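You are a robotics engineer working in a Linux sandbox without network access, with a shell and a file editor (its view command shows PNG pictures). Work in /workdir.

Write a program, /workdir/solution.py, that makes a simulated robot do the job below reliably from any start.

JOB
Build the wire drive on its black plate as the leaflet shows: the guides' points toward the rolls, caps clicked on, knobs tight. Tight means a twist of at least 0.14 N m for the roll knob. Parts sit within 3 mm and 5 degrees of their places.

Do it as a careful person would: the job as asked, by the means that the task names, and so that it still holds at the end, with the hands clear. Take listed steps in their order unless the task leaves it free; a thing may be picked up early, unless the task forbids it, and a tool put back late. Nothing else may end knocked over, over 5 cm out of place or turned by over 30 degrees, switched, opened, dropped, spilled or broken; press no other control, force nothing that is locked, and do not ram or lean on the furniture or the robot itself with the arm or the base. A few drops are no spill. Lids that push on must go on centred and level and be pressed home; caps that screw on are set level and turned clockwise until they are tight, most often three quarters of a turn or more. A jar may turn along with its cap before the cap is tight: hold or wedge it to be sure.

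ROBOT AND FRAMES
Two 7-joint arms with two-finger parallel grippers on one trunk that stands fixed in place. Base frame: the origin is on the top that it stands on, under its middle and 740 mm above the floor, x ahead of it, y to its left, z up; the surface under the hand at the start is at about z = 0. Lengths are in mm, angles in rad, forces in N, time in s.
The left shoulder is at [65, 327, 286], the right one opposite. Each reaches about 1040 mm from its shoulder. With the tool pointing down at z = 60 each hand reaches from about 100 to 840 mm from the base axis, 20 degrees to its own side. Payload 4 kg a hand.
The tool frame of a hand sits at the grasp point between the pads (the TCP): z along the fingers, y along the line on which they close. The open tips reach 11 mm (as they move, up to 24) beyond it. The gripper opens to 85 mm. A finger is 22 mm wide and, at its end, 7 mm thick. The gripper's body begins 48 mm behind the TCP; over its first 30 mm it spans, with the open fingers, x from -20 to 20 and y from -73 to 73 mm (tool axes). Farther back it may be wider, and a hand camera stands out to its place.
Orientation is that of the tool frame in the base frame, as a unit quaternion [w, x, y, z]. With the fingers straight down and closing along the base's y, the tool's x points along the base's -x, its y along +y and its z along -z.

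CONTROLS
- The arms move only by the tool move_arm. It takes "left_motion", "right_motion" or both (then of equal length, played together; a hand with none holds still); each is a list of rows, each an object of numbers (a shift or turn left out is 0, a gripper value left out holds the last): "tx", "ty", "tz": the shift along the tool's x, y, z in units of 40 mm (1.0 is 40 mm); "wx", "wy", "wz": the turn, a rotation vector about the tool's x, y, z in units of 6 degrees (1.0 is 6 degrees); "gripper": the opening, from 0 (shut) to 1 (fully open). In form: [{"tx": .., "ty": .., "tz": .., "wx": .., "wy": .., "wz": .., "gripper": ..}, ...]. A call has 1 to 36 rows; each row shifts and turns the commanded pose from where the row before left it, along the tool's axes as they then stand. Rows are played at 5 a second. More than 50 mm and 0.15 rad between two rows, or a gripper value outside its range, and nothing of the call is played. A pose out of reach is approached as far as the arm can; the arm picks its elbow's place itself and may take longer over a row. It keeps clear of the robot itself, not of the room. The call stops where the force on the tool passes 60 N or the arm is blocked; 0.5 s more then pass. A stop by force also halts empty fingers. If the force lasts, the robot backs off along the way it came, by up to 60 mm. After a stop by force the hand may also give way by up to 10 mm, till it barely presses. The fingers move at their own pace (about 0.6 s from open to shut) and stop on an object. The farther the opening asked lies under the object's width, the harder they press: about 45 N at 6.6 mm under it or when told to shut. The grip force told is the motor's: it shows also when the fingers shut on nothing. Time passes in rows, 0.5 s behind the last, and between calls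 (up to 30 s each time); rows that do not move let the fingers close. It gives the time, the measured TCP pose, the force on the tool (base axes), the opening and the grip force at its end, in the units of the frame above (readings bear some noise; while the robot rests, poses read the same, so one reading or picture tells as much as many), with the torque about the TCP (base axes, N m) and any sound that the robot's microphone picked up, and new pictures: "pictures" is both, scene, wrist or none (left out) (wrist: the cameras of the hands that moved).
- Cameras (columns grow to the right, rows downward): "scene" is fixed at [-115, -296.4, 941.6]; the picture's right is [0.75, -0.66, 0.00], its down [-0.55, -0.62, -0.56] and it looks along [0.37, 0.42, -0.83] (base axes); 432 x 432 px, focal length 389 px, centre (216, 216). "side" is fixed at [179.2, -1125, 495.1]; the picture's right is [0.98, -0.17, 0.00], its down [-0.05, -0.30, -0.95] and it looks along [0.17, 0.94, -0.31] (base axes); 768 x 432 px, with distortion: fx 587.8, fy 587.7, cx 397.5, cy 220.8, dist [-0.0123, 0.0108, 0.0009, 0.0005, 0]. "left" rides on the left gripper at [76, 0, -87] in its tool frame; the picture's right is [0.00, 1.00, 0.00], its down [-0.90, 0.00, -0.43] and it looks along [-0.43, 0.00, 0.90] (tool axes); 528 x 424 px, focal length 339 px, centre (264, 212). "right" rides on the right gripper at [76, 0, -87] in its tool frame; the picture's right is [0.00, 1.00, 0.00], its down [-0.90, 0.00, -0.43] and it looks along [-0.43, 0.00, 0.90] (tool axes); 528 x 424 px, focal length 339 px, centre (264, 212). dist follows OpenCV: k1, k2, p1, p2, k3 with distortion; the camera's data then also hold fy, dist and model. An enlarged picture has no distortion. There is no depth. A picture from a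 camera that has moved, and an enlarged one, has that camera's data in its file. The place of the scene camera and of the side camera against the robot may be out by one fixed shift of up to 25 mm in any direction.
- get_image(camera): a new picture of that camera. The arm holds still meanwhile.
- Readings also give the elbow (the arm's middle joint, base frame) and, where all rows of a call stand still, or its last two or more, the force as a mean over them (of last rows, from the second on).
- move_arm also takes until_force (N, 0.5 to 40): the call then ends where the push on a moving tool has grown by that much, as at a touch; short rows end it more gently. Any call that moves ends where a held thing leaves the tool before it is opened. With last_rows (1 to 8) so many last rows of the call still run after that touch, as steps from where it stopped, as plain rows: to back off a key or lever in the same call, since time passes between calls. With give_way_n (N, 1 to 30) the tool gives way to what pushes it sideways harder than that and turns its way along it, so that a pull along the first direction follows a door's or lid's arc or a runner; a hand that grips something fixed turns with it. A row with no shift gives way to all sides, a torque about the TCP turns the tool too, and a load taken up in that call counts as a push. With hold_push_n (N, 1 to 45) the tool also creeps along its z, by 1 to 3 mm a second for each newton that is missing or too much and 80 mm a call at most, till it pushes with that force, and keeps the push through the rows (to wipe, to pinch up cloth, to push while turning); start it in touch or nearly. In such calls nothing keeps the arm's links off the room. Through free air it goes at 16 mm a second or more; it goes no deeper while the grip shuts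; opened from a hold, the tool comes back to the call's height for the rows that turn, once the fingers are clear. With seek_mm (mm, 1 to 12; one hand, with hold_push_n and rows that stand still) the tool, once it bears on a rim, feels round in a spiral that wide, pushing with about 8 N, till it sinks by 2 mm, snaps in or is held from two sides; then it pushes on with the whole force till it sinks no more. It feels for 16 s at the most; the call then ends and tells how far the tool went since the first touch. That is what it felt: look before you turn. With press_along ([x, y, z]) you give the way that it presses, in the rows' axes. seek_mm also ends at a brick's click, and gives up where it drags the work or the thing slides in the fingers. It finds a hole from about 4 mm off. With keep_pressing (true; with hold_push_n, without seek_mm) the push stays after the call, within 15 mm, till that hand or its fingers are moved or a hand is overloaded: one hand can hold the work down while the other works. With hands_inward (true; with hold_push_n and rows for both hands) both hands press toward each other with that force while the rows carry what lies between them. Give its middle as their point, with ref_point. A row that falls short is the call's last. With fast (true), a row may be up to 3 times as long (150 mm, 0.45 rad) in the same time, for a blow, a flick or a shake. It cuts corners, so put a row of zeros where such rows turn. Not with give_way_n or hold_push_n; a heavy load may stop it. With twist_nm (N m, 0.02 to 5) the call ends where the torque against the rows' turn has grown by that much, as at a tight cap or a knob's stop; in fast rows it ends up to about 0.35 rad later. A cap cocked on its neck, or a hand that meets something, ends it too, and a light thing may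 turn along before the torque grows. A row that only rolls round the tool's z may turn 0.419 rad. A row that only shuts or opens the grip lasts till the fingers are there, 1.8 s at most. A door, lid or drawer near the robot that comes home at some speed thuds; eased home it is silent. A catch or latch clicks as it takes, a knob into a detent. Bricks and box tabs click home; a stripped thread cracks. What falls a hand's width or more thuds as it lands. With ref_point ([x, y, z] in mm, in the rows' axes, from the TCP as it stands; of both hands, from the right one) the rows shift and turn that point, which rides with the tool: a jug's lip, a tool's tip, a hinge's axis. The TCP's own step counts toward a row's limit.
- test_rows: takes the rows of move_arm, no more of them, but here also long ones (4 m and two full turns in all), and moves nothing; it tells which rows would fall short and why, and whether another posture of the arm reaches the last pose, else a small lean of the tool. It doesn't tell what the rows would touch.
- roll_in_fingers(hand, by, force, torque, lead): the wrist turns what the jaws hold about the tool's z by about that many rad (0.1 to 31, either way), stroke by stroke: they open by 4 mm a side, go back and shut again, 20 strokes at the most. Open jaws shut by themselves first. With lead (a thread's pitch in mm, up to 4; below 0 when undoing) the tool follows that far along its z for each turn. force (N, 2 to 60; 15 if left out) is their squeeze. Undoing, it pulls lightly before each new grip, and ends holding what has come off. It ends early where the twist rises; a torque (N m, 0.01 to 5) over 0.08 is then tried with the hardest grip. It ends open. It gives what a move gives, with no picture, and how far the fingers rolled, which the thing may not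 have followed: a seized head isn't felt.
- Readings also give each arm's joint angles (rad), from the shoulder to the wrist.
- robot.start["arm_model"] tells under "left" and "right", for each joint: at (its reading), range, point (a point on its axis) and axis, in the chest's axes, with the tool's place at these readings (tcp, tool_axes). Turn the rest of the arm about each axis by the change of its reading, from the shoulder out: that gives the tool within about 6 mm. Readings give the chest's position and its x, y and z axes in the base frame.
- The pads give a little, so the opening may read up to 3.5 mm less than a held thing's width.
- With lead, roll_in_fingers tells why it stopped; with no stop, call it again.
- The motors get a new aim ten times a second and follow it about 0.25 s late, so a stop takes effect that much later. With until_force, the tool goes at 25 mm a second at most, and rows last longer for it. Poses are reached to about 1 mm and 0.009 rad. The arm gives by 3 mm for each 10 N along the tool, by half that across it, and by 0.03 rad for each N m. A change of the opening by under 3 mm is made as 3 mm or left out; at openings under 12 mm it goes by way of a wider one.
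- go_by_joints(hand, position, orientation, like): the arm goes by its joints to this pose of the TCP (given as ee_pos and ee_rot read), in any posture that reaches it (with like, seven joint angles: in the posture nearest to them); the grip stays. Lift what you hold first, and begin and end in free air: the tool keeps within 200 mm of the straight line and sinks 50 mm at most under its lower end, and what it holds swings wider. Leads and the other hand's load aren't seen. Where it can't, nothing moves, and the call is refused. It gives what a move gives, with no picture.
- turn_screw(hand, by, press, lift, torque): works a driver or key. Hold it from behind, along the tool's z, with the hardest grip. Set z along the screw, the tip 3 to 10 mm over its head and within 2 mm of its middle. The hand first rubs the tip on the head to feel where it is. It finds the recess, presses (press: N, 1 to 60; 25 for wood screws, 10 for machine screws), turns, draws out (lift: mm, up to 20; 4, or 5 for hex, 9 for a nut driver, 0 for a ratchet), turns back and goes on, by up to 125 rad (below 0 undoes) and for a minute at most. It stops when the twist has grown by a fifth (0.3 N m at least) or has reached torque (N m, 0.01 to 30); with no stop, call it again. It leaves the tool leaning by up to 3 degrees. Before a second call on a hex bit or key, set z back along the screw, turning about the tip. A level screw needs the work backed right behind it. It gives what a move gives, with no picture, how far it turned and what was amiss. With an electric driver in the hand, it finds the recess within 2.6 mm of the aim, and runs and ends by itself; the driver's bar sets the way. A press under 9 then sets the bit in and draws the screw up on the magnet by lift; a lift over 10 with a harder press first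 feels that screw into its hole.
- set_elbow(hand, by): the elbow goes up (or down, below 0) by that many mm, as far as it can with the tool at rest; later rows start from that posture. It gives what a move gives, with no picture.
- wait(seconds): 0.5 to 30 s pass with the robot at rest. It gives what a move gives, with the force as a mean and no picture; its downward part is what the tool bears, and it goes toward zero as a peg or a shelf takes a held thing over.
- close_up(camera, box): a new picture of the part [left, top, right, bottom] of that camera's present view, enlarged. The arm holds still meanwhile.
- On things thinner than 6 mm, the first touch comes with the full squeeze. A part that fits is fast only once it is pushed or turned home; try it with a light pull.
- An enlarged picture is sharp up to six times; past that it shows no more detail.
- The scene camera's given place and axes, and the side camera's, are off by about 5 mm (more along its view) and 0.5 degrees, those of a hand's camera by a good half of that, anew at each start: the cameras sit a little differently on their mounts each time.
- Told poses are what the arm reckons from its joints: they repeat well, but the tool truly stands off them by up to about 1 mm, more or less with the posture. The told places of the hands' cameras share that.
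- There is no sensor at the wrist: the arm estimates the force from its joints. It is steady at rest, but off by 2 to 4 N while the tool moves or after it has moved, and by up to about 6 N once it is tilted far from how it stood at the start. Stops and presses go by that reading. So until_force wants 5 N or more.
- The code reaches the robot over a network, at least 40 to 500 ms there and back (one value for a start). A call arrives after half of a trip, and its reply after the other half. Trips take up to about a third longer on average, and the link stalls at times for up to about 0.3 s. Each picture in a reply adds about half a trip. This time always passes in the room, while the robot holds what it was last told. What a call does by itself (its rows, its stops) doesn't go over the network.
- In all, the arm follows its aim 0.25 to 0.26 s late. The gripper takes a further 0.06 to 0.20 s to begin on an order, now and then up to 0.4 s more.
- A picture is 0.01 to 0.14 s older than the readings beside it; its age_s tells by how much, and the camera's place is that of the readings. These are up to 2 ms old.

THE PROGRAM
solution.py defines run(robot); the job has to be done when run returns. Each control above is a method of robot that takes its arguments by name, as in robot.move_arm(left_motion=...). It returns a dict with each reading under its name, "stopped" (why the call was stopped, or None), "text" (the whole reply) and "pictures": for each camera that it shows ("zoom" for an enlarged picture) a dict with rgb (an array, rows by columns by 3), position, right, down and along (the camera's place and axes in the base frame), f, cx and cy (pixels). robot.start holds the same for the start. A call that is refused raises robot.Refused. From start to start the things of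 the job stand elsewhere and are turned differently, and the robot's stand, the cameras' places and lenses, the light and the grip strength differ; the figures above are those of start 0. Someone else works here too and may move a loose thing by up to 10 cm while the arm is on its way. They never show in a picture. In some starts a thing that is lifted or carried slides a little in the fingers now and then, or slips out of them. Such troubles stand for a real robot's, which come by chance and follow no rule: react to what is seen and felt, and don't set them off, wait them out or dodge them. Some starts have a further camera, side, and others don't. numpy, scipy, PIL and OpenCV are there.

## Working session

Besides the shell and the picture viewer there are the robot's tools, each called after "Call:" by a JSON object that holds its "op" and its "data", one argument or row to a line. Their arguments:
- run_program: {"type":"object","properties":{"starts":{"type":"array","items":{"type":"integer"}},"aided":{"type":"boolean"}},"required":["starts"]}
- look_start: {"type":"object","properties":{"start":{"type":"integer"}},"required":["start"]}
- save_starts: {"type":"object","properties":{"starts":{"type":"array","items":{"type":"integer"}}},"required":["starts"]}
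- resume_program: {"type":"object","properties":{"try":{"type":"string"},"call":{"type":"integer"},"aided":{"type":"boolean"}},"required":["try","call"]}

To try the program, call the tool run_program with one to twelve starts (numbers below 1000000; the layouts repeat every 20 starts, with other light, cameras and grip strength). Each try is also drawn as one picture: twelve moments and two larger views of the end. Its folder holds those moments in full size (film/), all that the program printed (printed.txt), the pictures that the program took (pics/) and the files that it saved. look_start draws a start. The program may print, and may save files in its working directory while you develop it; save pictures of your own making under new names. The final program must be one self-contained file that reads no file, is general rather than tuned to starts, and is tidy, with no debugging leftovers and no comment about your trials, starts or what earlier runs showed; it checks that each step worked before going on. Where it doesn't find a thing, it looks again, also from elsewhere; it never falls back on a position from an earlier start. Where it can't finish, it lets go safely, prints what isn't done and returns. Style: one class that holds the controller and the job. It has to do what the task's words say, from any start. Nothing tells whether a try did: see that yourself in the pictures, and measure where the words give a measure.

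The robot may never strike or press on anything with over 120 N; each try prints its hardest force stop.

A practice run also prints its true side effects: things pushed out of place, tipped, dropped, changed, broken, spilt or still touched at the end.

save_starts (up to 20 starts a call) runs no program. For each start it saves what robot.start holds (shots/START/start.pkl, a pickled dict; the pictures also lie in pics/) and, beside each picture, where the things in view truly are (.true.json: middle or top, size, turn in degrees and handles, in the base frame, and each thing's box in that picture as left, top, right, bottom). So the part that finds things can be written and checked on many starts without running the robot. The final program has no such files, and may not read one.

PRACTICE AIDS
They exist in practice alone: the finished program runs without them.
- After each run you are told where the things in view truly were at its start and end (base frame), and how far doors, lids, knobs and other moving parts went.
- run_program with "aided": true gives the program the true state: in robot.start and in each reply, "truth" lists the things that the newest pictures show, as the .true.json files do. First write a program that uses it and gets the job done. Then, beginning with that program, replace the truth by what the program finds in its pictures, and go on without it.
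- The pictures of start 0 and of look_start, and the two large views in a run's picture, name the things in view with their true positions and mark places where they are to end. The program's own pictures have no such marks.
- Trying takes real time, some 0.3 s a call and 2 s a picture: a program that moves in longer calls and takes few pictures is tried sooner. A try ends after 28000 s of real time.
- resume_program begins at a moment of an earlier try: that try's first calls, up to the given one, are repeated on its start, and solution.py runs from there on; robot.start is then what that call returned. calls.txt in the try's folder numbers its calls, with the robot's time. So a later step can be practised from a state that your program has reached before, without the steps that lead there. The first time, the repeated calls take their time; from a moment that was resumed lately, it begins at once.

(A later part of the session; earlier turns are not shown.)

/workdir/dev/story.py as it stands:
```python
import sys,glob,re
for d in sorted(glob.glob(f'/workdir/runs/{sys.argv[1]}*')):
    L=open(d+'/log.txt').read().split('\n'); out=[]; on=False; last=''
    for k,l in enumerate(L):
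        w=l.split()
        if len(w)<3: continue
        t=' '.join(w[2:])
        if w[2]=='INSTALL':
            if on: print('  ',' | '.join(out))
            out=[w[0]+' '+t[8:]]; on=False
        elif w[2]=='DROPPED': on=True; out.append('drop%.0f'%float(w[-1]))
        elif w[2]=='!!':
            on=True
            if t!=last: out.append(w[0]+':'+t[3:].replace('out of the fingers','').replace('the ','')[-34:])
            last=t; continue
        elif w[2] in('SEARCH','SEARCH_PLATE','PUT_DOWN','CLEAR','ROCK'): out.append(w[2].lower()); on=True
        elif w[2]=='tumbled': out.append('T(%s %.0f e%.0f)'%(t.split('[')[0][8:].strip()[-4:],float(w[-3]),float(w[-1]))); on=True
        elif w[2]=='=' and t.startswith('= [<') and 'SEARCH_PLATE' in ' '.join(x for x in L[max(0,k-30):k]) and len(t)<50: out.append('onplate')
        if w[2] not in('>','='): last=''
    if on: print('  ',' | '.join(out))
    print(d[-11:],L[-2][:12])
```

Call:
{"op": "run_program", "data": {
  "starts": [2,3,7,19,12,15],
  "aided": true
}}

```text
start 2: the program ran to its end; ended at 693 s after 339 calls; force stops 0; side effects: none; picture: runs/037_start2/film.png
truly, at the start (base frame, mm): drive gear middle [502.0, 17.0, 12.0], turned -125.0 degrees; roll gear middle [166.0, -52.0, 12.0], turned 129.0 degrees; grooved feed roll middle [284.0, -251.0, 7.0], turned -17.0 degrees; roll gear middle [360.0, 258.0, 12.0], turned 102.0 degrees; grooved feed roll middle [204.0, -322.0, 7.0], turned 21.0 degrees; roll gear middle [330.0, 162.0, 12.0], turned -95.0 degrees; plain feed roll middle [514.0, -134.0, 7.0], turned -179.0 degrees; roll gear middle [510.0, 110.0, 12.0], turned 133.0 degrees; plain feed roll middle [515.0, -389.0, 7.0], turned -53.0 degrees; inlet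 wire guide middle [562.0, 312.0, 21.0], turned -78.0 degrees; middle wire guide middle [430.0, 93.0, 21.0], turned -171.0 degrees; outlet wire guide middle [282.0, -13.0, 21.0], turned -154.0 degrees; roll knob middle [253.0, -74.0, 14.0], turned -142.0 degrees; roll knob middle [268.0, -318.0, 14.0], turned 89.0 degrees; axle cap middle [220.0, -174.0, 8.0], turned -23.0 degrees; axle cap middle [249.0, -388.0, 8.0], turned 108.0 degrees
truly, at the end (base frame, mm): drive gear middle [502.0, 17.0, 12.0], turned -125.0 degrees; roll gear middle [166.0, -52.0, 12.0], turned 129.0 degrees; grooved feed roll middle [284.0, -251.0, 7.0], turned -17.0 degrees; roll gear middle [360.0, 258.0, 12.0], turned 102.0 degrees; grooved feed roll middle [204.0, -322.0, 7.0], turned 21.0 degrees; roll gear middle [330.0, 162.0, 12.0], turned -95.0 degrees; plain feed roll middle [514.0, -134.0, 7.0], turned -179.0 degrees; roll gear middle [510.0, 110.0, 12.0], turned 133.0 degrees; plain feed roll middle [515.0, -389.0, 7.0], turned -53.0 degrees; inlet wire guide middle [394.0, -37.0, 71.0], turned -90.0 degrees; middle wire guide middle [394.0, -110.0, 71.0], turned 90.0 degrees; outlet wire guide middle [394.0, -183.0, 71.0], turned 90.0 degrees; roll knob middle [253.0, -74.0, 14.0], turned -142.0 degrees; roll knob middle [268.0, -318.0, 14.0], turned 89.0 degrees; axle cap middle [220.0, -174.0, 8.0], turned -23.0 degrees; axle cap middle [249.0, -388.0, 8.0], turned 108.0 degrees
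inlet guide True
middle guide True
outlet guide True
calls 339 t 693.0 cpu 108 troubles []

start 3: the program ran to its end; ended at 833 s after 382 calls; force stops 0; side effects: none; picture: runs/037_start3/film.png
truly, at the start (base frame, mm): drive gear middle [282.0, 385.0, 12.0], turned -28.0 degrees; roll gear middle [127.0, 84.0, 12.0], turned -65.0 degrees; grooved feed roll middle [187.0, -85.0, 7.0], turned 138.0 degrees; roll gear middle [282.0, 293.0, 12.0], turned 175.0 degrees; grooved feed roll middle [305.0, -238.0, 7.0], turned -121.0 degrees; roll gear middle [400.0, 398.0, 12.0], turned 40.0 degrees; plain feed roll middle [396.0, -207.0, 7.0], turned 164.0 degrees; roll gear middle [289.0, 528.0, 12.0], turned 120.0 degrees; plain feed roll middle [292.0, -72.0, 7.0], turned -167.0 degrees; inlet wire guide middle [168.0, 235.0, 21.0], turned -52.0 degrees; middle wire guide middle [472.0, 511.0, 21.0], turned 92.0 degrees; outlet wire guide middle [571.0, 435.0, 21.0], turned -35.0 degrees; roll knob middle [545.0, -245.0, 14.0], turned -124.0 degrees; roll knob middle [141.0, -160.0, 14.0], turned 86.0 degrees; axle cap middle [399.0, -43.0, 8.0], turned 24.0 degrees; axle cap middle [302.0, -172.0, 8.0], turned 129.0 degrees
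truly, at the end (base frame, mm): drive gear middle [282.0, 385.0, 12.0], turned -28.0 degrees; roll gear middle [127.0, 84.0, 12.0], turned -65.0 degrees; grooved feed roll middle [187.0, -85.0, 7.0], turned 138.0 degrees; roll gear middle [282.0, 293.0, 12.0], turned 175.0 degrees; grooved feed roll middle [305.0, -238.0, 7.0], turned -121.0 degrees; roll gear middle [400.0, 398.0, 12.0], turned 40.0 degrees; plain feed roll middle [396.0, -207.0, 7.0], turned 164.0 degrees; roll gear middle [289.0, 528.0, 12.0], turned 120.0 degrees; plain feed roll middle [292.0, -72.0, 7.0], turned -167.0 degrees; inlet wire guide middle [344.0, 163.0, 71.0], turned -90.0 degrees; middle wire guide middle [344.0, 90.0, 71.0], turned -90.0 degrees; outlet wire guide middle [344.0, 17.0, 71.0], turned 90.0 degrees; roll knob middle [545.0, -245.0, 14.0], turned -124.0 degrees; roll knob middle [141.0, -160.0, 14.0], turned 86.0 degrees; axle cap middle [399.0, -43.0, 8.0], turned 24.0 degrees; axle cap middle [302.0, -172.0, 8.0], turned 129.0 degrees
inlet guide True
middle guide True
outlet guide True
calls 381 t 832.8 cpu 134 troubles []

start 7: the program ran to its end; ended at 909 s after 527 calls; force stops 0; side effects: none; picture: runs/037_start7/film.png
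truly, at the start (base frame, mm): drive gear middle [303.0, 230.0, 12.0], turned -67.0 degrees; roll gear middle [218.0, 206.0, 12.0], turned -78.0 degrees; grooved feed roll middle [373.0, -114.0, 7.0], turned 24.0 degrees; roll gear middle [424.0, 345.0, 12.0], turned 19.0 degrees; grooved feed roll middle [283.0, -93.0, 7.0], turned 156.0 degrees; roll gear middle [190.0, 422.0, 12.0], turned 141.0 degrees; plain feed roll middle [114.0, 38.0, 7.0], turned 1.0 degrees; roll gear middle [248.0, 334.0, 12.0], turned 133.0 degrees; plain feed roll middle [385.0, -283.0, 7.0], turned 98.0 degrees; inlet wire guide middle [141.0, 155.0, 21.0], turned -71.0 degrees; middle wire guide middle [183.0, 348.0, 21.0], turned -90.0 degrees; outlet wire guide middle [408.0, 72.0, 21.0], turned 74.0 degrees; roll knob middle [169.0, -135.0, 14.0], turned 50.0 degrees; roll knob middle [88.0, -56.0, 14.0], turned -128.0 degrees; axle cap middle [284.0, -158.0, 8.0], turned -168.0 degrees; axle cap middle [346.0, -402.0, 8.0], turned 55.0 degrees
truly, at the end (base frame, mm): drive gear middle [303.0, 230.0, 12.0], turned -67.0 degrees; roll gear middle [218.0, 206.0, 12.0], turned -78.0 degrees; grooved feed roll middle [373.0, -114.0, 7.0], turned 24.0 degrees; roll gear middle [424.0, 345.0, 12.0], turned 19.0 degrees; grooved feed roll middle [283.0, -93.0, 7.0], turned 156.0 degrees; roll gear middle [190.0, 422.0, 12.0], turned 141.0 degrees; plain feed roll middle [114.0, 38.0, 7.0], turned 1.0 degrees; roll gear middle [248.0, 334.0, 12.0], turned 133.0 degrees; plain feed roll middle [385.0, -283.0, 7.0], turned 98.0 degrees; inlet wire guide middle [379.0, -202.0, 21.0], turned -90.0 degrees; middle wire guide middle [294.0, 40.0, 71.0], turned -89.0 degrees; outlet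 wire guide middle [294.0, -33.0, 71.0], turned 90.0 degrees; roll knob middle [169.0, -135.0, 14.0], turned 50.0 degrees; roll knob middle [88.0, -56.0, 14.0], turned -128.0 degrees; axle cap middle [284.0, -158.0, 8.0], turned -168.0 degrees; axle cap middle [346.0, -402.0, 8.0], turned 55.0 degrees
inlet guide False
middle guide True
outlet guide True
calls 519 t 909.0 cpu 83 troubles []

start 19: the program ran to its end; ended at 654 s after 298 calls; force stops 0; side effects: none; picture: runs/037_start19/film.png
truly, at the start (base frame, mm): drive gear middle [376.0, 247.0, 12.0], turned -107.0 degrees; roll gear middle [221.0, 244.0, 12.0], turned -43.0 degrees; grooved feed roll middle [155.0, -129.0, 7.0], turned -33.0 degrees; roll gear middle [253.0, 80.0, 12.0], turned -80.0 degrees; grooved feed roll middle [242.0, -539.0, 7.0], turned 40.0 degrees; roll gear middle [338.0, 63.0, 12.0], turned 85.0 degrees; plain feed roll middle [224.0, -323.0, 7.0], turned 118.0 degrees; roll gear middle [124.0, 89.0, 12.0], turned 40.0 degrees; plain feed roll middle [81.0, -82.0, 7.0], turned 124.0 degrees; inlet wire guide middle [133.0, 11.0, 21.0], turned -5.0 degrees; middle wire guide middle [270.0, 129.0, 21.0], turned 5.0 degrees; outlet wire guide middle [99.0, 188.0, 21.0], turned 80.0 degrees; roll knob middle [153.0, -387.0, 14.0], turned -43.0 degrees; roll knob middle [478.0, -416.0, 14.0], turned -38.0 degrees; axle cap middle [104.0, -204.0, 8.0], turned 25.0 degrees; axle cap middle [302.0, -409.0, 8.0], turned -2.0 degrees
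truly, at the end (base frame, mm): drive gear middle [376.0, 247.0, 12.0], turned -107.0 degrees; roll gear middle [221.0, 244.0, 12.0], turned -43.0 degrees; grooved feed roll middle [155.0, -129.0, 7.0], turned -33.0 degrees; roll gear middle [253.0, 80.0, 12.0], turned -80.0 degrees; grooved feed roll middle [242.0, -539.0, 7.0], turned 40.0 degrees; roll gear middle [338.0, 63.0, 12.0], turned 85.0 degrees; plain feed roll middle [224.0, -323.0, 7.0], turned 118.0 degrees; roll gear middle [124.0, 89.0, 12.0], turned 40.0 degrees; plain feed roll middle [81.0, -82.0, 7.0], turned 124.0 degrees; inlet wire guide middle [61.0, -7.0, 8.0], turned -157.0 degrees; middle wire guide middle [294.0, -110.0, 71.0], turned -90.0 degrees; outlet wire guide middle [294.0, -183.0, 71.0], turned 90.0 degrees; roll knob middle [153.0, -387.0, 14.0], turned -43.0 degrees; roll knob middle [478.0, -416.0, 14.0], turned -38.0 degrees; axle cap middle [104.0, -204.0, 8.0], turned 25.0 degrees; axle cap middle [302.0, -409.0, 8.0], turned -2.0 degrees
No inlet guide is to be seen within reach.
inlet guide False
middle guide True
outlet guide True
calls 298 t 654.1 cpu 85 troubles []

start 12: the program ran to its end; ended at 622 s after 283 calls; force stops 0; side effects: none; picture: runs/037_start12/film.png
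truly, at the start (base frame, mm): drive gear middle [243.0, 56.0, 12.0], turned -127.0 degrees; roll gear middle [500.0, 318.0, 12.0], turned -88.0 degrees; grooved feed roll middle [261.0, -144.0, 7.0], turned -135.0 degrees; roll gear middle [274.0, 171.0, 12.0], turned -15.0 degrees; grooved feed roll middle [437.0, -289.0, 7.0], turned 114.0 degrees; roll gear middle [485.0, 82.0, 12.0], turned 65.0 degrees; plain feed roll middle [132.0, -237.0, 7.0], turned 87.0 degrees; roll gear middle [417.0, 174.0, 12.0], turned -123.0 degrees; plain feed roll middle [186.0, -392.0, 7.0], turned -126.0 degrees; inlet wire guide middle [533.0, 381.0, 21.0], turned -127.0 degrees; middle wire guide middle [433.0, 255.0, 21.0], turned 93.0 degrees; outlet wire guide middle [409.0, 324.0, 21.0], turned 136.0 degrees; roll knob middle [308.0, -295.0, 14.0], turned -62.0 degrees; roll knob middle [342.0, -469.0, 14.0], turned -139.0 degrees; axle cap middle [587.0, -356.0, 8.0], turned 79.0 degrees; axle cap middle [374.0, -168.0, 8.0], turned 180.0 degrees
truly, at the end (base frame, mm): drive gear middle [243.0, 56.0, 12.0], turned -127.0 degrees; roll gear middle [501.0, 318.0, 12.0], turned -88.0 degrees; grooved feed roll middle [261.0, -144.0, 7.0], turned -135.0 degrees; roll gear middle [274.0, 171.0, 12.0], turned -15.0 degrees; grooved feed roll middle [437.0, -289.0, 7.0], turned 114.0 degrees; roll gear middle [485.0, 82.0, 12.0], turned 65.0 degrees; plain feed roll middle [132.0, -237.0, 7.0], turned 87.0 degrees; roll gear middle [417.0, 174.0, 12.0], turned -123.0 degrees; plain feed roll middle [186.0, -392.0, 7.0], turned -126.0 degrees; inlet wire guide middle [394.0, 63.0, 71.0], turned -90.0 degrees; middle wire guide middle [394.0, -10.0, 71.0], turned 90.0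 degrees; outlet wire guide middle [394.0, -83.0, 71.0], turned 90.0 degrees; roll knob middle [308.0, -295.0, 14.0], turned -62.0 degrees; roll knob middle [342.0, -469.0, 14.0], turned -139.0 degrees; axle cap middle [587.0, -356.0, 8.0], turned 79.0 degrees; axle cap middle [374.0, -168.0, 8.0], turned 180.0 degrees
inlet guide True
middle guide True
outlet guide True
calls 282 t 621.9 cpu 75 troubles []

start 15: the program ran to its end; ended at 467 s after 203 calls; force stops 0; side effects: none; picture: runs/037_start15/film.png
truly, at the start (base frame, mm): drive gear middle [558.0, 266.0, 12.0], turned 29.0 degrees; roll gear middle [251.0, 97.0, 12.0], turned -49.0 degrees; grooved feed roll middle [261.0, -215.0, 7.0], turned -36.0 degrees; roll gear middle [437.0, 423.0, 12.0], turned -89.0 degrees; grooved feed roll middle [189.0, -299.0, 7.0], turned -97.0 degrees; plain feed roll middle [187.0, -61.0, 7.0], turned -17.0 degrees; roll gear middle [232.0, 16.0, 12.0], turned 163.0 degrees; plain feed roll middle [377.0, -213.0, 7.0], turned -40.0 degrees; inlet wire guide middle [381.0, 172.0, 21.0], turned 58.0 degrees; middle wire guide middle [307.0, 160.0, 21.0], turned 114.0 degrees; outlet wire guide middle [337.0, 239.0, 21.0], turned 161.0 degrees; roll knob middle [197.0, -196.0, 14.0], turned -162.0 degrees; roll knob middle [482.0, -265.0, 14.0], turned -98.0 degrees; axle cap middle [213.0, -425.0, 8.0], turned -34.0 degrees; axle cap middle [352.0, -355.0, 8.0], turned -37.0 degrees; axle cap middle [361.0, -302.0, 8.0], turned 11.0 degrees
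truly, at the end (base frame, mm): drive gear middle [558.0, 266.0, 12.0], turned 29.0 degrees; roll gear middle [251.0, 97.0, 12.0], turned -49.0 degrees; grooved feed roll middle [261.0, -215.0, 7.0], turned -36.0 degrees; roll gear middle [437.0, 423.0, 12.0], turned -89.0 degrees; grooved feed roll middle [189.0, -299.0, 7.0], turned -97.0 degrees; roll gear middle [220.0, 427.0, 12.0], turned 53.0 degrees; plain feed roll middle [187.0, -61.0, 7.0], turned -17.0 degrees; roll gear middle [232.0, 16.0, 12.0], turned 163.0 degrees; plain feed roll middle [377.0, -213.0, 7.0], turned -40.0 degrees; inlet wire guide middle [394.0, 63.0, 71.0], turned -90.0 degrees; middle wire guide middle [394.0, -10.0, 71.0], turned -90.0 degrees; outlet wire guide middle [394.0, -83.0, 71.0], turned 91.0 degrees; roll knob middle [197.0, -196.0, 14.0], turned -162.0 degrees; roll knob middle [482.0, -265.0, 14.0], turned -98.0 degrees; axle cap middle [213.0, -425.0, 8.0], turned -34.0 degrees; axle cap middle [352.0, -355.0, 8.0], turned -37.0 degrees
inlet guide True
middle guide True
outlet guide True
calls 203 t 466.5 cpu 48 troubles []
```

```bash
cd /workdir; python3 dev/story.py 037 | cut -c1-1200; grep -c "other arm\|leant\|robot's body" runs/037*/log.txt; awk '$1>=100 && $1<=170' runs/037_start7/log.txt | cut -c1-250 | head -120
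```

```text
   51 inlet guide | drop0 | 64:inlet guide slipped  | put_down
   105 middle guide | drop0 | 116:middle guide slipped  | put_down | 132: can't get there with middle guide | put_down | put_down | put_down | 179: can't get there with middle guide | put_down | 184: can't get there with middle guide | put_down | put_down
   230 outlet guide | drop0 | 241:outlet guide slipped  | put_down
037_start12  282  621.9 
   51 inlet guide | drop0 | 62:inlet guide slipped  | put_down
   99 middle guide | drop0 | 109:middle guide slipped  | put_down
   151 outlet guide | drop0 | 161:outlet guide slipped  | put_down
037_start15  203  466.5 
   51 inlet guide | drop0 | 61:inlet guide slipped  | search_plate | search | search_plate
   201 middle guide | drop0 | 212:middle guide slipped  | put_down
   249 outlet guide | drop0 | 259:outlet guide slipped  | put_down
037_start19  298  654.1 
   51 inlet guide | drop0 | 64:inlet guide slipped  | put_down
   103 middle guide | drop0 | 114:middle guide slipped  | put_down | 138:ddle guide isn't where it was seen | search_plate | search | search_plate | put_down
   285 outlet guide | drop0 | 298:outlet guide slipped  | put_down
/037_start2  339  693.0 
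   51 inlet guide | drop0 | 62:inlet guide slipped  | put_down
   100 middle guide | drop0 | 113:middle guide slipped  | 123:ddle guide isn't where it was seen | search_plate | search | search_plate | put_down | put_down | put_down
   276 outlet guide | drop0 | 287:outlet guide slipped  | put_down | 312:tlet guide isn't where it was seen | put_down | 346: can't get there with outlet guide | put_down
/037_start3  381  832.8 
   51 inlet guide | drop0 | 62:inlet guide slipped  | put_down | 95:d can't get there with inlet guide | put_down | 120:d can't get there with inlet guide | put_down | 146:d can't get there with inlet guide | put_down | 171:d can't get there with inlet guide | put_down | 191:fingers missed inlet guide | put_down | put_down | put_down | put_down | put_down | put_down | put_down | put_down | put_down | put_down | put_down | put_down | put_down
   405 middle guide | drop0 | 417:middle guide slipped  | put_down
   454 outlet guide | drop0 | 464:outlet guide slipped  | put_down | put_down
/037_start7  519  909.0 
runs/037_start12/log.txt:5
runs/037_start15/log.txt:0
runs/037_start19/log.txt:0
runs/037_start2/log.txt:0
runs/037_start3/log.txt:0
runs/037_start7/log.txt:0
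 100  192.3         > close_up
 100  192.3         fit_edges inlet guide [ -0.38   0.62 -51.64 270.     0.     0.05] d [-0.29  0.62 -0.04  0.    0.   -0.04] share 0.77
 100  192.3         fit_edges inlet guide [ -0.08   0.69 -52.38 270.     0.     0.59] d [0.01 0.09 0.72 0.   0.   0.51] share 0.92
 100  192.3         = H(inlet guide,[ 0.38  0.62 51.64],l-0.0,t270.0,w18.0)
 100  192.3       TRAVEL P(360.0,-200.7,121.6,y-30.0,l-0.0)
 101  195.4         > set_ r 0 {'by': 200} [360.6 -199.7 121.9] F [0.5 0.2 -1.0] w 18.0 j 2.9 -0.4 2.4 2.2 0.5 0.7 1.8 {'right hand out of reach, approached as far as the arm can': 'row 1'}
 102  196.7         > move r 3  [360.3 -200.8 121.7] F [0.7 0.6 -0.7] w 18.0 j 2.9 -0.4 2.3 2.2 0.5 0.7 1.8 
 103  198.1       > move r 4  [359.6 -200.6 76.3] F [1.5 0.0 1.1] w 18.0 j 2.9 -0.6 2.4 2.2 0.7 0.6 1.5 
 104  200.1       > move r 3 {'until_force': 6} [360.2 -200.2 51.8] F [-0.7 0.9 1.5] w 18.0 j 3.0 -0.6 2.5 2.3 0.8 0.5 1.4 {'stopped': 'stopped in row 1 (right hand): the force on the tool changed by as muc'}
 105  201.1       > move r 1  [360.7 -201.0 51.6] F [-0.6 0.9 0.4] w 25.9 j 3.0 -0.6 2.5 2.3 0.8 0.5 1.4 
 106  202.5       > move r 4  [359.4 -200.7 122.1] F [0.8 0.0 0.3] w 25.9 j 2.8 -0.5 2.2 2.2 0.6 0.8 1.6 
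 106  202.5   PICK inlet guide G(28.6,<inlet guide [ 360. -200.]>,right,P(360.0,-200.0,50.9,y-75.0,l0.0),16,26)
 106  202.5     TRAVEL P(360.0,-200.0,120.9,y-75.0,l0.0)
 107  204.0       > set_ r 0 {'by': 200} [359.5 -200.4 121.8] F [1.5 0.1 0.9] w 25.9 j 2.9 -0.4 2.4 2.2 0.4 0.7 1.8 {'right hand out of reach, approached as far as the arm can': 'row 1'}
 108  206.4       > move r 9  [360.0 -200.6 120.8] F [0.5 0.3 0.4] w 25.9 j 2.8 -0.5 2.3 2.2 0.5 0.7 0.9 
 108  206.4     INSPECT <inlet guide [ 360. -200.]>
 109  206.4       > get_image
 110  206.4       > close_up
 110  206.4       fit_edges inlet guide [ 360.83 -200.71   -0.    240.49    0.      0.  ] d [ 0.28 -0.14 -0.    0.49  0.    0.  ] share 0.98
 110  206.4       = [True <inlet guide [ 360.8 -200.7]>]
 110  206.4     GRASP G(28.9,<inlet guide [ 360.8 -200.7]>,right,P(360.8,-200.7,50.9,y-119.5,l0.0),16,26)
 110  206.4       TRAVEL P(360.8,-200.7,120.9,y-119.5,l0.0)
 111  209.9         > set_ r 0 {'by': 200} [360.1 -200.6 120.9] F [0.1 0.2 0.5] w 25.9 j 2.9 -0.4 2.4 2.2 0.4 0.7 1.0 {'right hand out of reach, approached as far as the arm can': 'row 1'}
 112  212.3         > move r 9  [361.0 -199.8 120.8] F [0.6 -0.4 1.3] w 25.9 j 2.8 -0.5 2.3 2.2 0.5 0.7 0.1 
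 113  216.2       > move r 4 {'until_force': 12} [360.6 -201.2 51.2] F [0.9 0.2 0.6] w 25.9 j 2.9 -0.6 2.4 2.3 0.9 0.6 -0.2 
 114  217.4       > move r 1  [360.7 -201.2 51.3] F [1.0 0.3 0.8] w 16.1 j 2.9 -0.6 2.4 2.3 0.9 0.6 -0.2 
 115  218.8       > move r 4  [361.1 -200.7 120.3] F [1.5 0.5 0.2] w 16.1 j 2.8 -0.5 2.2 2.2 0.6 0.8 0.0 
 115  218.8       = H(inlet guide,[ 0.26 -0.   51.3 ],l0.3,t360.0,w16.1)
 115  218.8     = H(inlet guide,[ 0.26 -0.   51.3 ],l0.3,t360.0,w16.1)
 115  218.8   FIT inlet guide
 115  218.8     LINE_UP inlet guide
 115  218.8       TRAVEL P(293.6,114.3,159.3,y-89.8,l0.3)
 116  220.2         > set_ r 0 {'by': 200} [361.2 -200.5 120.8] F [1.3 -0.6 0.2] w 16.1 j 2.9 -0.4 2.4 2.2 0.4 0.7 0.2 {'right hand out of reach, approached as far as the arm can': 'row 1'}
 117  222.6         > move r 14  [362.2 -41.9 144.7] F [0.5 -1.1 -0.6] w 16.1 j 3.1 -1.0 1.6 1.9 1.1 1.4 -0.4 {'right hand out of reach, approached as far as the arm can': 'row 7 (row 7: joint 1 at its end (1 is at the shoulder); short by 9.0 '}
 118  224.8         > move r 8  [361.8 -42.5 345.8] F [1.7 -0.1 -0.9] w 16.1 j 3.0 -0.7 1.4 1.5 0.7 1.7 -0.2 
 118  224.8         REFUSED go_by_joints it found no way there; nothing moved
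 119  226.2         > move r 7  [359.6 -27.5 346.5] F [0.8 0.0 0.0] w 16.1 j 3.1 -0.6 1.7 1.4 0.6 1.6 0.0 {'right hand out of reach, approached as far as the arm can': 'row 1 (row 1: joint 1 at its end (1 is at the shoulder); short by 17.0'}
 120  227.0         > move r 9  [360.1 -25.5 343.5] F [1.2 -0.1 0.5] w 16.1 j 3.1 -0.6 1.7 1.5 0.6 1.6 0.0 {'right hand out of reach, approached as far as the arm can': 'row 1 (row 1: joint 1 at its end (1 is at the shoulder); short by 31.0'}
 120  227.0       !! the hand can't get there with the inlet guide
 120  227.0     !! the hand can't get there with the inlet guide
 120  227.0   RECOVER inlet guide
 121  228.2     > move r 3  [360.2 -25.6 343.4] F [1.2 -0.1 0.5] w 16.1 j 3.1 -0.6 1.7 1.5 0.6 1.6 0.0 
 121  228.2     PUT_DOWN
 121  228.2       TRAVEL P(360.0,-200.5,121.3,y-90.0,l0.3)
 121  228.2         REFUSED go_by_joints it found no way there; nothing moved
 122  230.4         > move r 7  [359.4 -200.7 345.5] F [0.0 0.4 0.3] w 16.1 j 2.4 -0.6 1.2 1.7 0.6 1.7 0.4 
 123  232.6         > move r 8  [359.7 -201.1 121.1] F [1.0 0.6 0.2] w 16.1 j 2.6 -0.9 1.7 2.2 1.0 1.1 0.1 
 124  232.6       > get_image
 124  232.6       MEASURE_HOLD view
 125  232.6         > close_up
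 125  232.6         fit_edges inlet guide [  0.19   0.66 -51.24 360.     0.    -0.21] d [0.46 0.66 0.06 0.   0.   0.04] share 0.86
 125  232.6         fit_edges inlet guide [ -0.25   0.68 -50.93 360.     0.     0.13] d [0.01 0.08 1.88 0.   0.   0.39] share 0.84
 125  232.6         = H(inlet guide,[-0.19  0.66 51.24],l0.2,t360.0,w16.1)
 125  232.6       TRAVEL P(359.3,-200.0,121.2,y-90.0,l0.2)
 126  235.8         > set_ r 0 {'by': 200} [360.4 -201.1 120.9] F [1.0 0.7 0.0] w 16.1 j 3.0 -0.4 2.6 2.2 0.3 0.7 0.9 {'right hand out of reach, approached as far as the arm can': 'row 1'}
 127  237.1         > move r 3  [359.4 -200.5 121.7] F [1.3 0.2 -0.2] w 16.1 j 3.0 -0.4 2.6 2.2 0.3 0.7 0.9 
 128  238.5       > move r 4  [358.8 -199.5 75.9] F [-0.1 -0.4 0.2] w 16.1 j 3.0 -0.5 2.5 2.2 0.6 0.5 0.6 
 129  240.5       > move r 3 {'until_force': 6} [359.3 -199.5 51.1] F [0.7 0.0 2.1] w 16.1 j 3.1 -0.6 2.6 2.3 0.7 0.5 0.5 {'stopped': 'stopped in row 1 (right hand): the force on the tool changed by as muc'}
 130  241.5       > move r 1  [359.3 -199.5 51.1] F [1.0 0.4 0.9] w 24.8 j 3.1 -0.6 2.6 2.3 0.7 0.5 0.5 
 131  242.9       > move r 4  [359.4 -200.0 121.3] F [1.6 -1.1 0.2] w 24.8 j 2.8 -0.5 2.2 2.2 0.6 0.7 0.6 
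 131  242.9   PICK inlet guide G(28.6,<inlet guide [ 360. -200.]>,right,P(360.0,-200.0,50.9,y-135.0,l0.0),16,26)
 131  242.9     TRAVEL P(360.0,-200.0,120.9,y-135.0,l0.0)
 132  244.5       > set_ r 0 {'by': 200} [359.6 -200.0 121.4] F [1.3 -0.6 0.4] w 24.8 j 3.0 -0.4 2.5 2.2 0.3 0.7 0.9 {'right hand out of reach, approached as far as the arm can': 'row 1'}
 133  246.9       > move r 9  [360.0 -200.7 120.2] F [0.8 1.3 1.0] w 24.8 j 2.9 -0.4 2.4 2.2 0.5 0.7 -0.1 
 133  246.9     INSPECT <inlet guide [ 360. -200.]>
 134  246.9       > get_image
 135  246.9       > close_up
 135  246.9       fit_edges inlet guide [ 359.46 -199.72   -0.1   270.28    0.      0.  ] d [-0.07 -0.26 -0.1   0.28  0.    0.  ] share 1.00
 135  246.9       = [True <inlet guide [ 359.5 -199.7]>]
 135  246.9     GRASP G(28.9,<inlet guide [ 359.5 -199.7]>,right,P(359.5,-199.7,50.9,y-179.7,l0.0),18,28)
 136  250.2       > move r 1  [360.0 -200.7 120.2] F [0.7 1.2 1.0] w 28.1 j 2.9 -0.4 2.4 2.2 0.5 0.7 -0.1 
 136  250.2       TRAVEL P(359.5,-199.7,120.9,y-179.7,l0.0)
 137  251.4         > set_ r 0 {'by': 200} [360.1 -200.6 120.2] F [0.7 1.2 1.0] w 28.1 j 3.0 -0.4 2.5 2.2 0.4 0.7 0.1 {'right hand out of reach, approached as far as the arm can': 'row 1'}
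 138  253.9         > move r 9  [359.4 -199.5 121.1] F [0.7 -0.5 1.8] w 28.1 j 2.9 -0.4 2.3 2.2 0.5 0.7 -0.9 
 139  257.7       > move r 4 {'until_force': 12} [360.0 -200.1 51.5] F [0.0 -0.3 1.0] w 28.1 j 3.0 -0.6 2.4 2.3 0.8 0.5 -1.2 
 140  258.7       > move r 1  [359.8 -199.7 51.3] F [-0.3 0.4 1.2] w 18.0 j 3.0 -0.6 2.4 2.3 0.8 0.5 -1.2 
 141  260.1       > move r 4  [359.1 -199.4 120.5] F [0.8 -0.2 0.2] w 18.0 j 2.8 -0.5 2.2 2.2 0.6 0.8 -1.0 
 141  260.1       = H(inlet guide,[-0.13  0.   51.3 ],l-0.2,t450.0,w18.0)
 141  260.1     = H(inlet guide,[-0.13  0.   51.3 ],l-0.2,t450.0,w18.0)
 141  260.1   FIT inlet guide
 141  260.1     LINE_UP inlet guide
 141  260.1       TRAVEL P(293.9,114.8,159.3,y-179.8,l-0.2)
 142  261.5         > set_ r 0 {'by': 200} [359.2 -199.5 120.6] F [0.7 -0.6 0.9] w 18.0 j 2.9 -0.4 2.4 2.2 0.5 0.7 -0.8 {'right hand out of reach, approached as far as the arm can': 'row 1'}
 143  263.8         > move r 14  [362.3 -41.5 145.7] F [0.8 0.0 0.5] w 18.0 j 3.1 -1.0 1.6 1.9 1.0 1.4 -1.7 {'right hand out of reach, approached as far as the arm can': 'row 7 (row 7: joint 1 at its end (1 is at the shoulder); short by 9.0 '}
 144  265.9         > move r 7  [363.0 -41.7 345.0] F [0.3 0.8 -0.1] w 18.0 j 3.0 -0.8 1.4 1.5 0.8 1.7 -1.5 
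 144  265.9         REFUSED go_by_joints it found no way there; nothing moved
 145  266.9         > move r 7  [359.3 -28.4 344.9] F [0.5 0.0 0.7] w 18.0 j 3.1 -0.6 1.6 1.4 0.6 1.6 -1.4 {'right hand out of reach, approached as far as the arm can': 'row 1 (row 1: joint 1 at its end (1 is at the shoulder); short by 19.0'}
 146  267.8         > move r 9  [358.5 -26.5 341.7] F [0.4 0.3 1.3] w 18.0 j 3.1 -0.6 1.6 1.5 0.6 1.6 -1.4 {'right hand out of reach, approached as far as the arm can': 'row 1 (row 1: joint 1 at its end (1 is at the shoulder); short by 30.0'}
 146  267.8       !! the hand can't get there with the inlet guide
 146  267.8     !! the hand can't get there with the inlet guide
 146  267.8   RECOVER inlet guide
 147  269.0     > move r 3  [358.5 -26.7 341.9] F [0.2 0.6 1.1] w 18.0 j 3.1 -0.6 1.6 1.5 0.6 1.6 -1.4 
 147  269.0     PUT_DOWN
 147  269.0       TRAVEL P(360.3,-200.0,121.3,y-180.0,l-0.2)
 147  269.0         REFUSED go_by_joints it found no way there; nothing moved
 148  271.4         > move r 8  [359.9 -200.2 344.5] F [0.9 0.5 0.2] w 18.0 j 2.4 -0.6 1.2 1.7 0.6 1.6 -1.2 
 149  273.6         > move r 8  [359.4 -199.9 121.1] F [1.3 -0.1 1.7] w 18.0 j 2.6 -0.8 1.7 2.2 1.0 1.1 -1.4 
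 150  273.6       > get_image
 150  273.6       MEASURE_HOLD view
 151  273.6         > close_up
 151  273.6         fit_edges inlet guide [  0.46   0.65 -51.3  450.     0.     0.24] d [0.32 0.65 0.   0.   0.   0.01] share 0.98
 151  273.6         fit_edges inlet guide [  0.15   0.68 -51.16 450.     0.     0.56] d [0.02 0.08 1.64 0.   0.   0.33] share 0.98
 151  273.6         = H(inlet guide,[-0.46  0.65 51.3 ],l-0.2,t450.0,w18.0)
 151  273.6       TRAVEL P(360.7,-199.4,121.3,y-180.0,l-0.2)
 152  276.6         > set_ r 0 {'by': 200} [359.6 -199.8 121.3] F [0.7 0.2 0.2] w 18.0 j 3.0 -0.4 2.5 2.2 0.4 0.7 -0.8 {'right hand out of reach, approached as far as the arm can': 'row 1'}
 153  277.8         > move r 3  [360.9 -199.8 121.1] F [0.4 0.1 0.1] w 18.0 j 3.0 -0.4 2.5 2.2 0.4 0.7 -0.8 
 154  279.2       > move r 4  [360.3 -198.8 76.0] F [1.2 0.0 1.0] w 18.0 j 3.0 -0.5 2.5 2.2 0.6 0.6 -1.0 
 155  281.2       > move r 3 {'until_force': 6} [360.3 -199.7 51.4] F [0.4 0.1 2.2] w 18.0 j 3.0 -0.6 2.5 2.3 0.7 0.5 -1.1 {'stopped': 'stopped in row 1 (right hand): the force on the tool changed by as muc'}
 156  282.3       > move r 1  [360.5 -199.7 51.3] F [0.7 0.0 1.3] w 25.9 j 3.0 -0.6 2.5 2.3 0.7 0.5 -1.1 
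 157  283.7       > move r 4  [360.7 -199.2 121.3] F [1.0 -0.1 -0.4] w 25.9 j 2.8 -0.5 2.2 2.2 0.6 0.8 -1.0 
 157  283.7   PICK inlet guide G(28.6,<inlet guide [ 360. -200.]>,right,P(360.0,-200.0,50.9,y-135.0,l0.0),16,26)
 157  283.7     TRAVEL P(360.0,-200.0,120.9,y-135.0,l0.0)
 158  285.2       > set_ r 0 {'by': 200} [360.9 -199.1 121.3] F [0.5 -0.3 -0.2] w 25.9 j 3.0 -0.4 2.5 2.2 0.4 0.7 -0.7 {'right hand out of reach, approached as far as the arm can': 'row 1'}
 159  287.6       > move r 9  [360.3 -199.9 120.8] F [0.4 0.9 0.4] w 25.9 j 2.7 -0.5 2.1 2.2 0.7 0.8 -0.3 
 159  287.6     INSPECT <inlet guide [ 360. -200.]>
 160  287.6       > get_image
 161  287.6       > close_up
 161  287.6       fit_edges inlet guide [ 360.15 -200.2    -0.11  270.23    0.      0.  ] d [ 0.19  0.23 -0.11  0.23  0.    0.  ] share 0.98
 161  287.6       = [True <inlet guide [ 360.1 -200.2]>]
 161  287.6     GRASP G(28.6,<inlet guide [ 360.1 -200.2]>,right,P(360.1,-200.2,50.9,y-269.8,l0.0),16,26)
```

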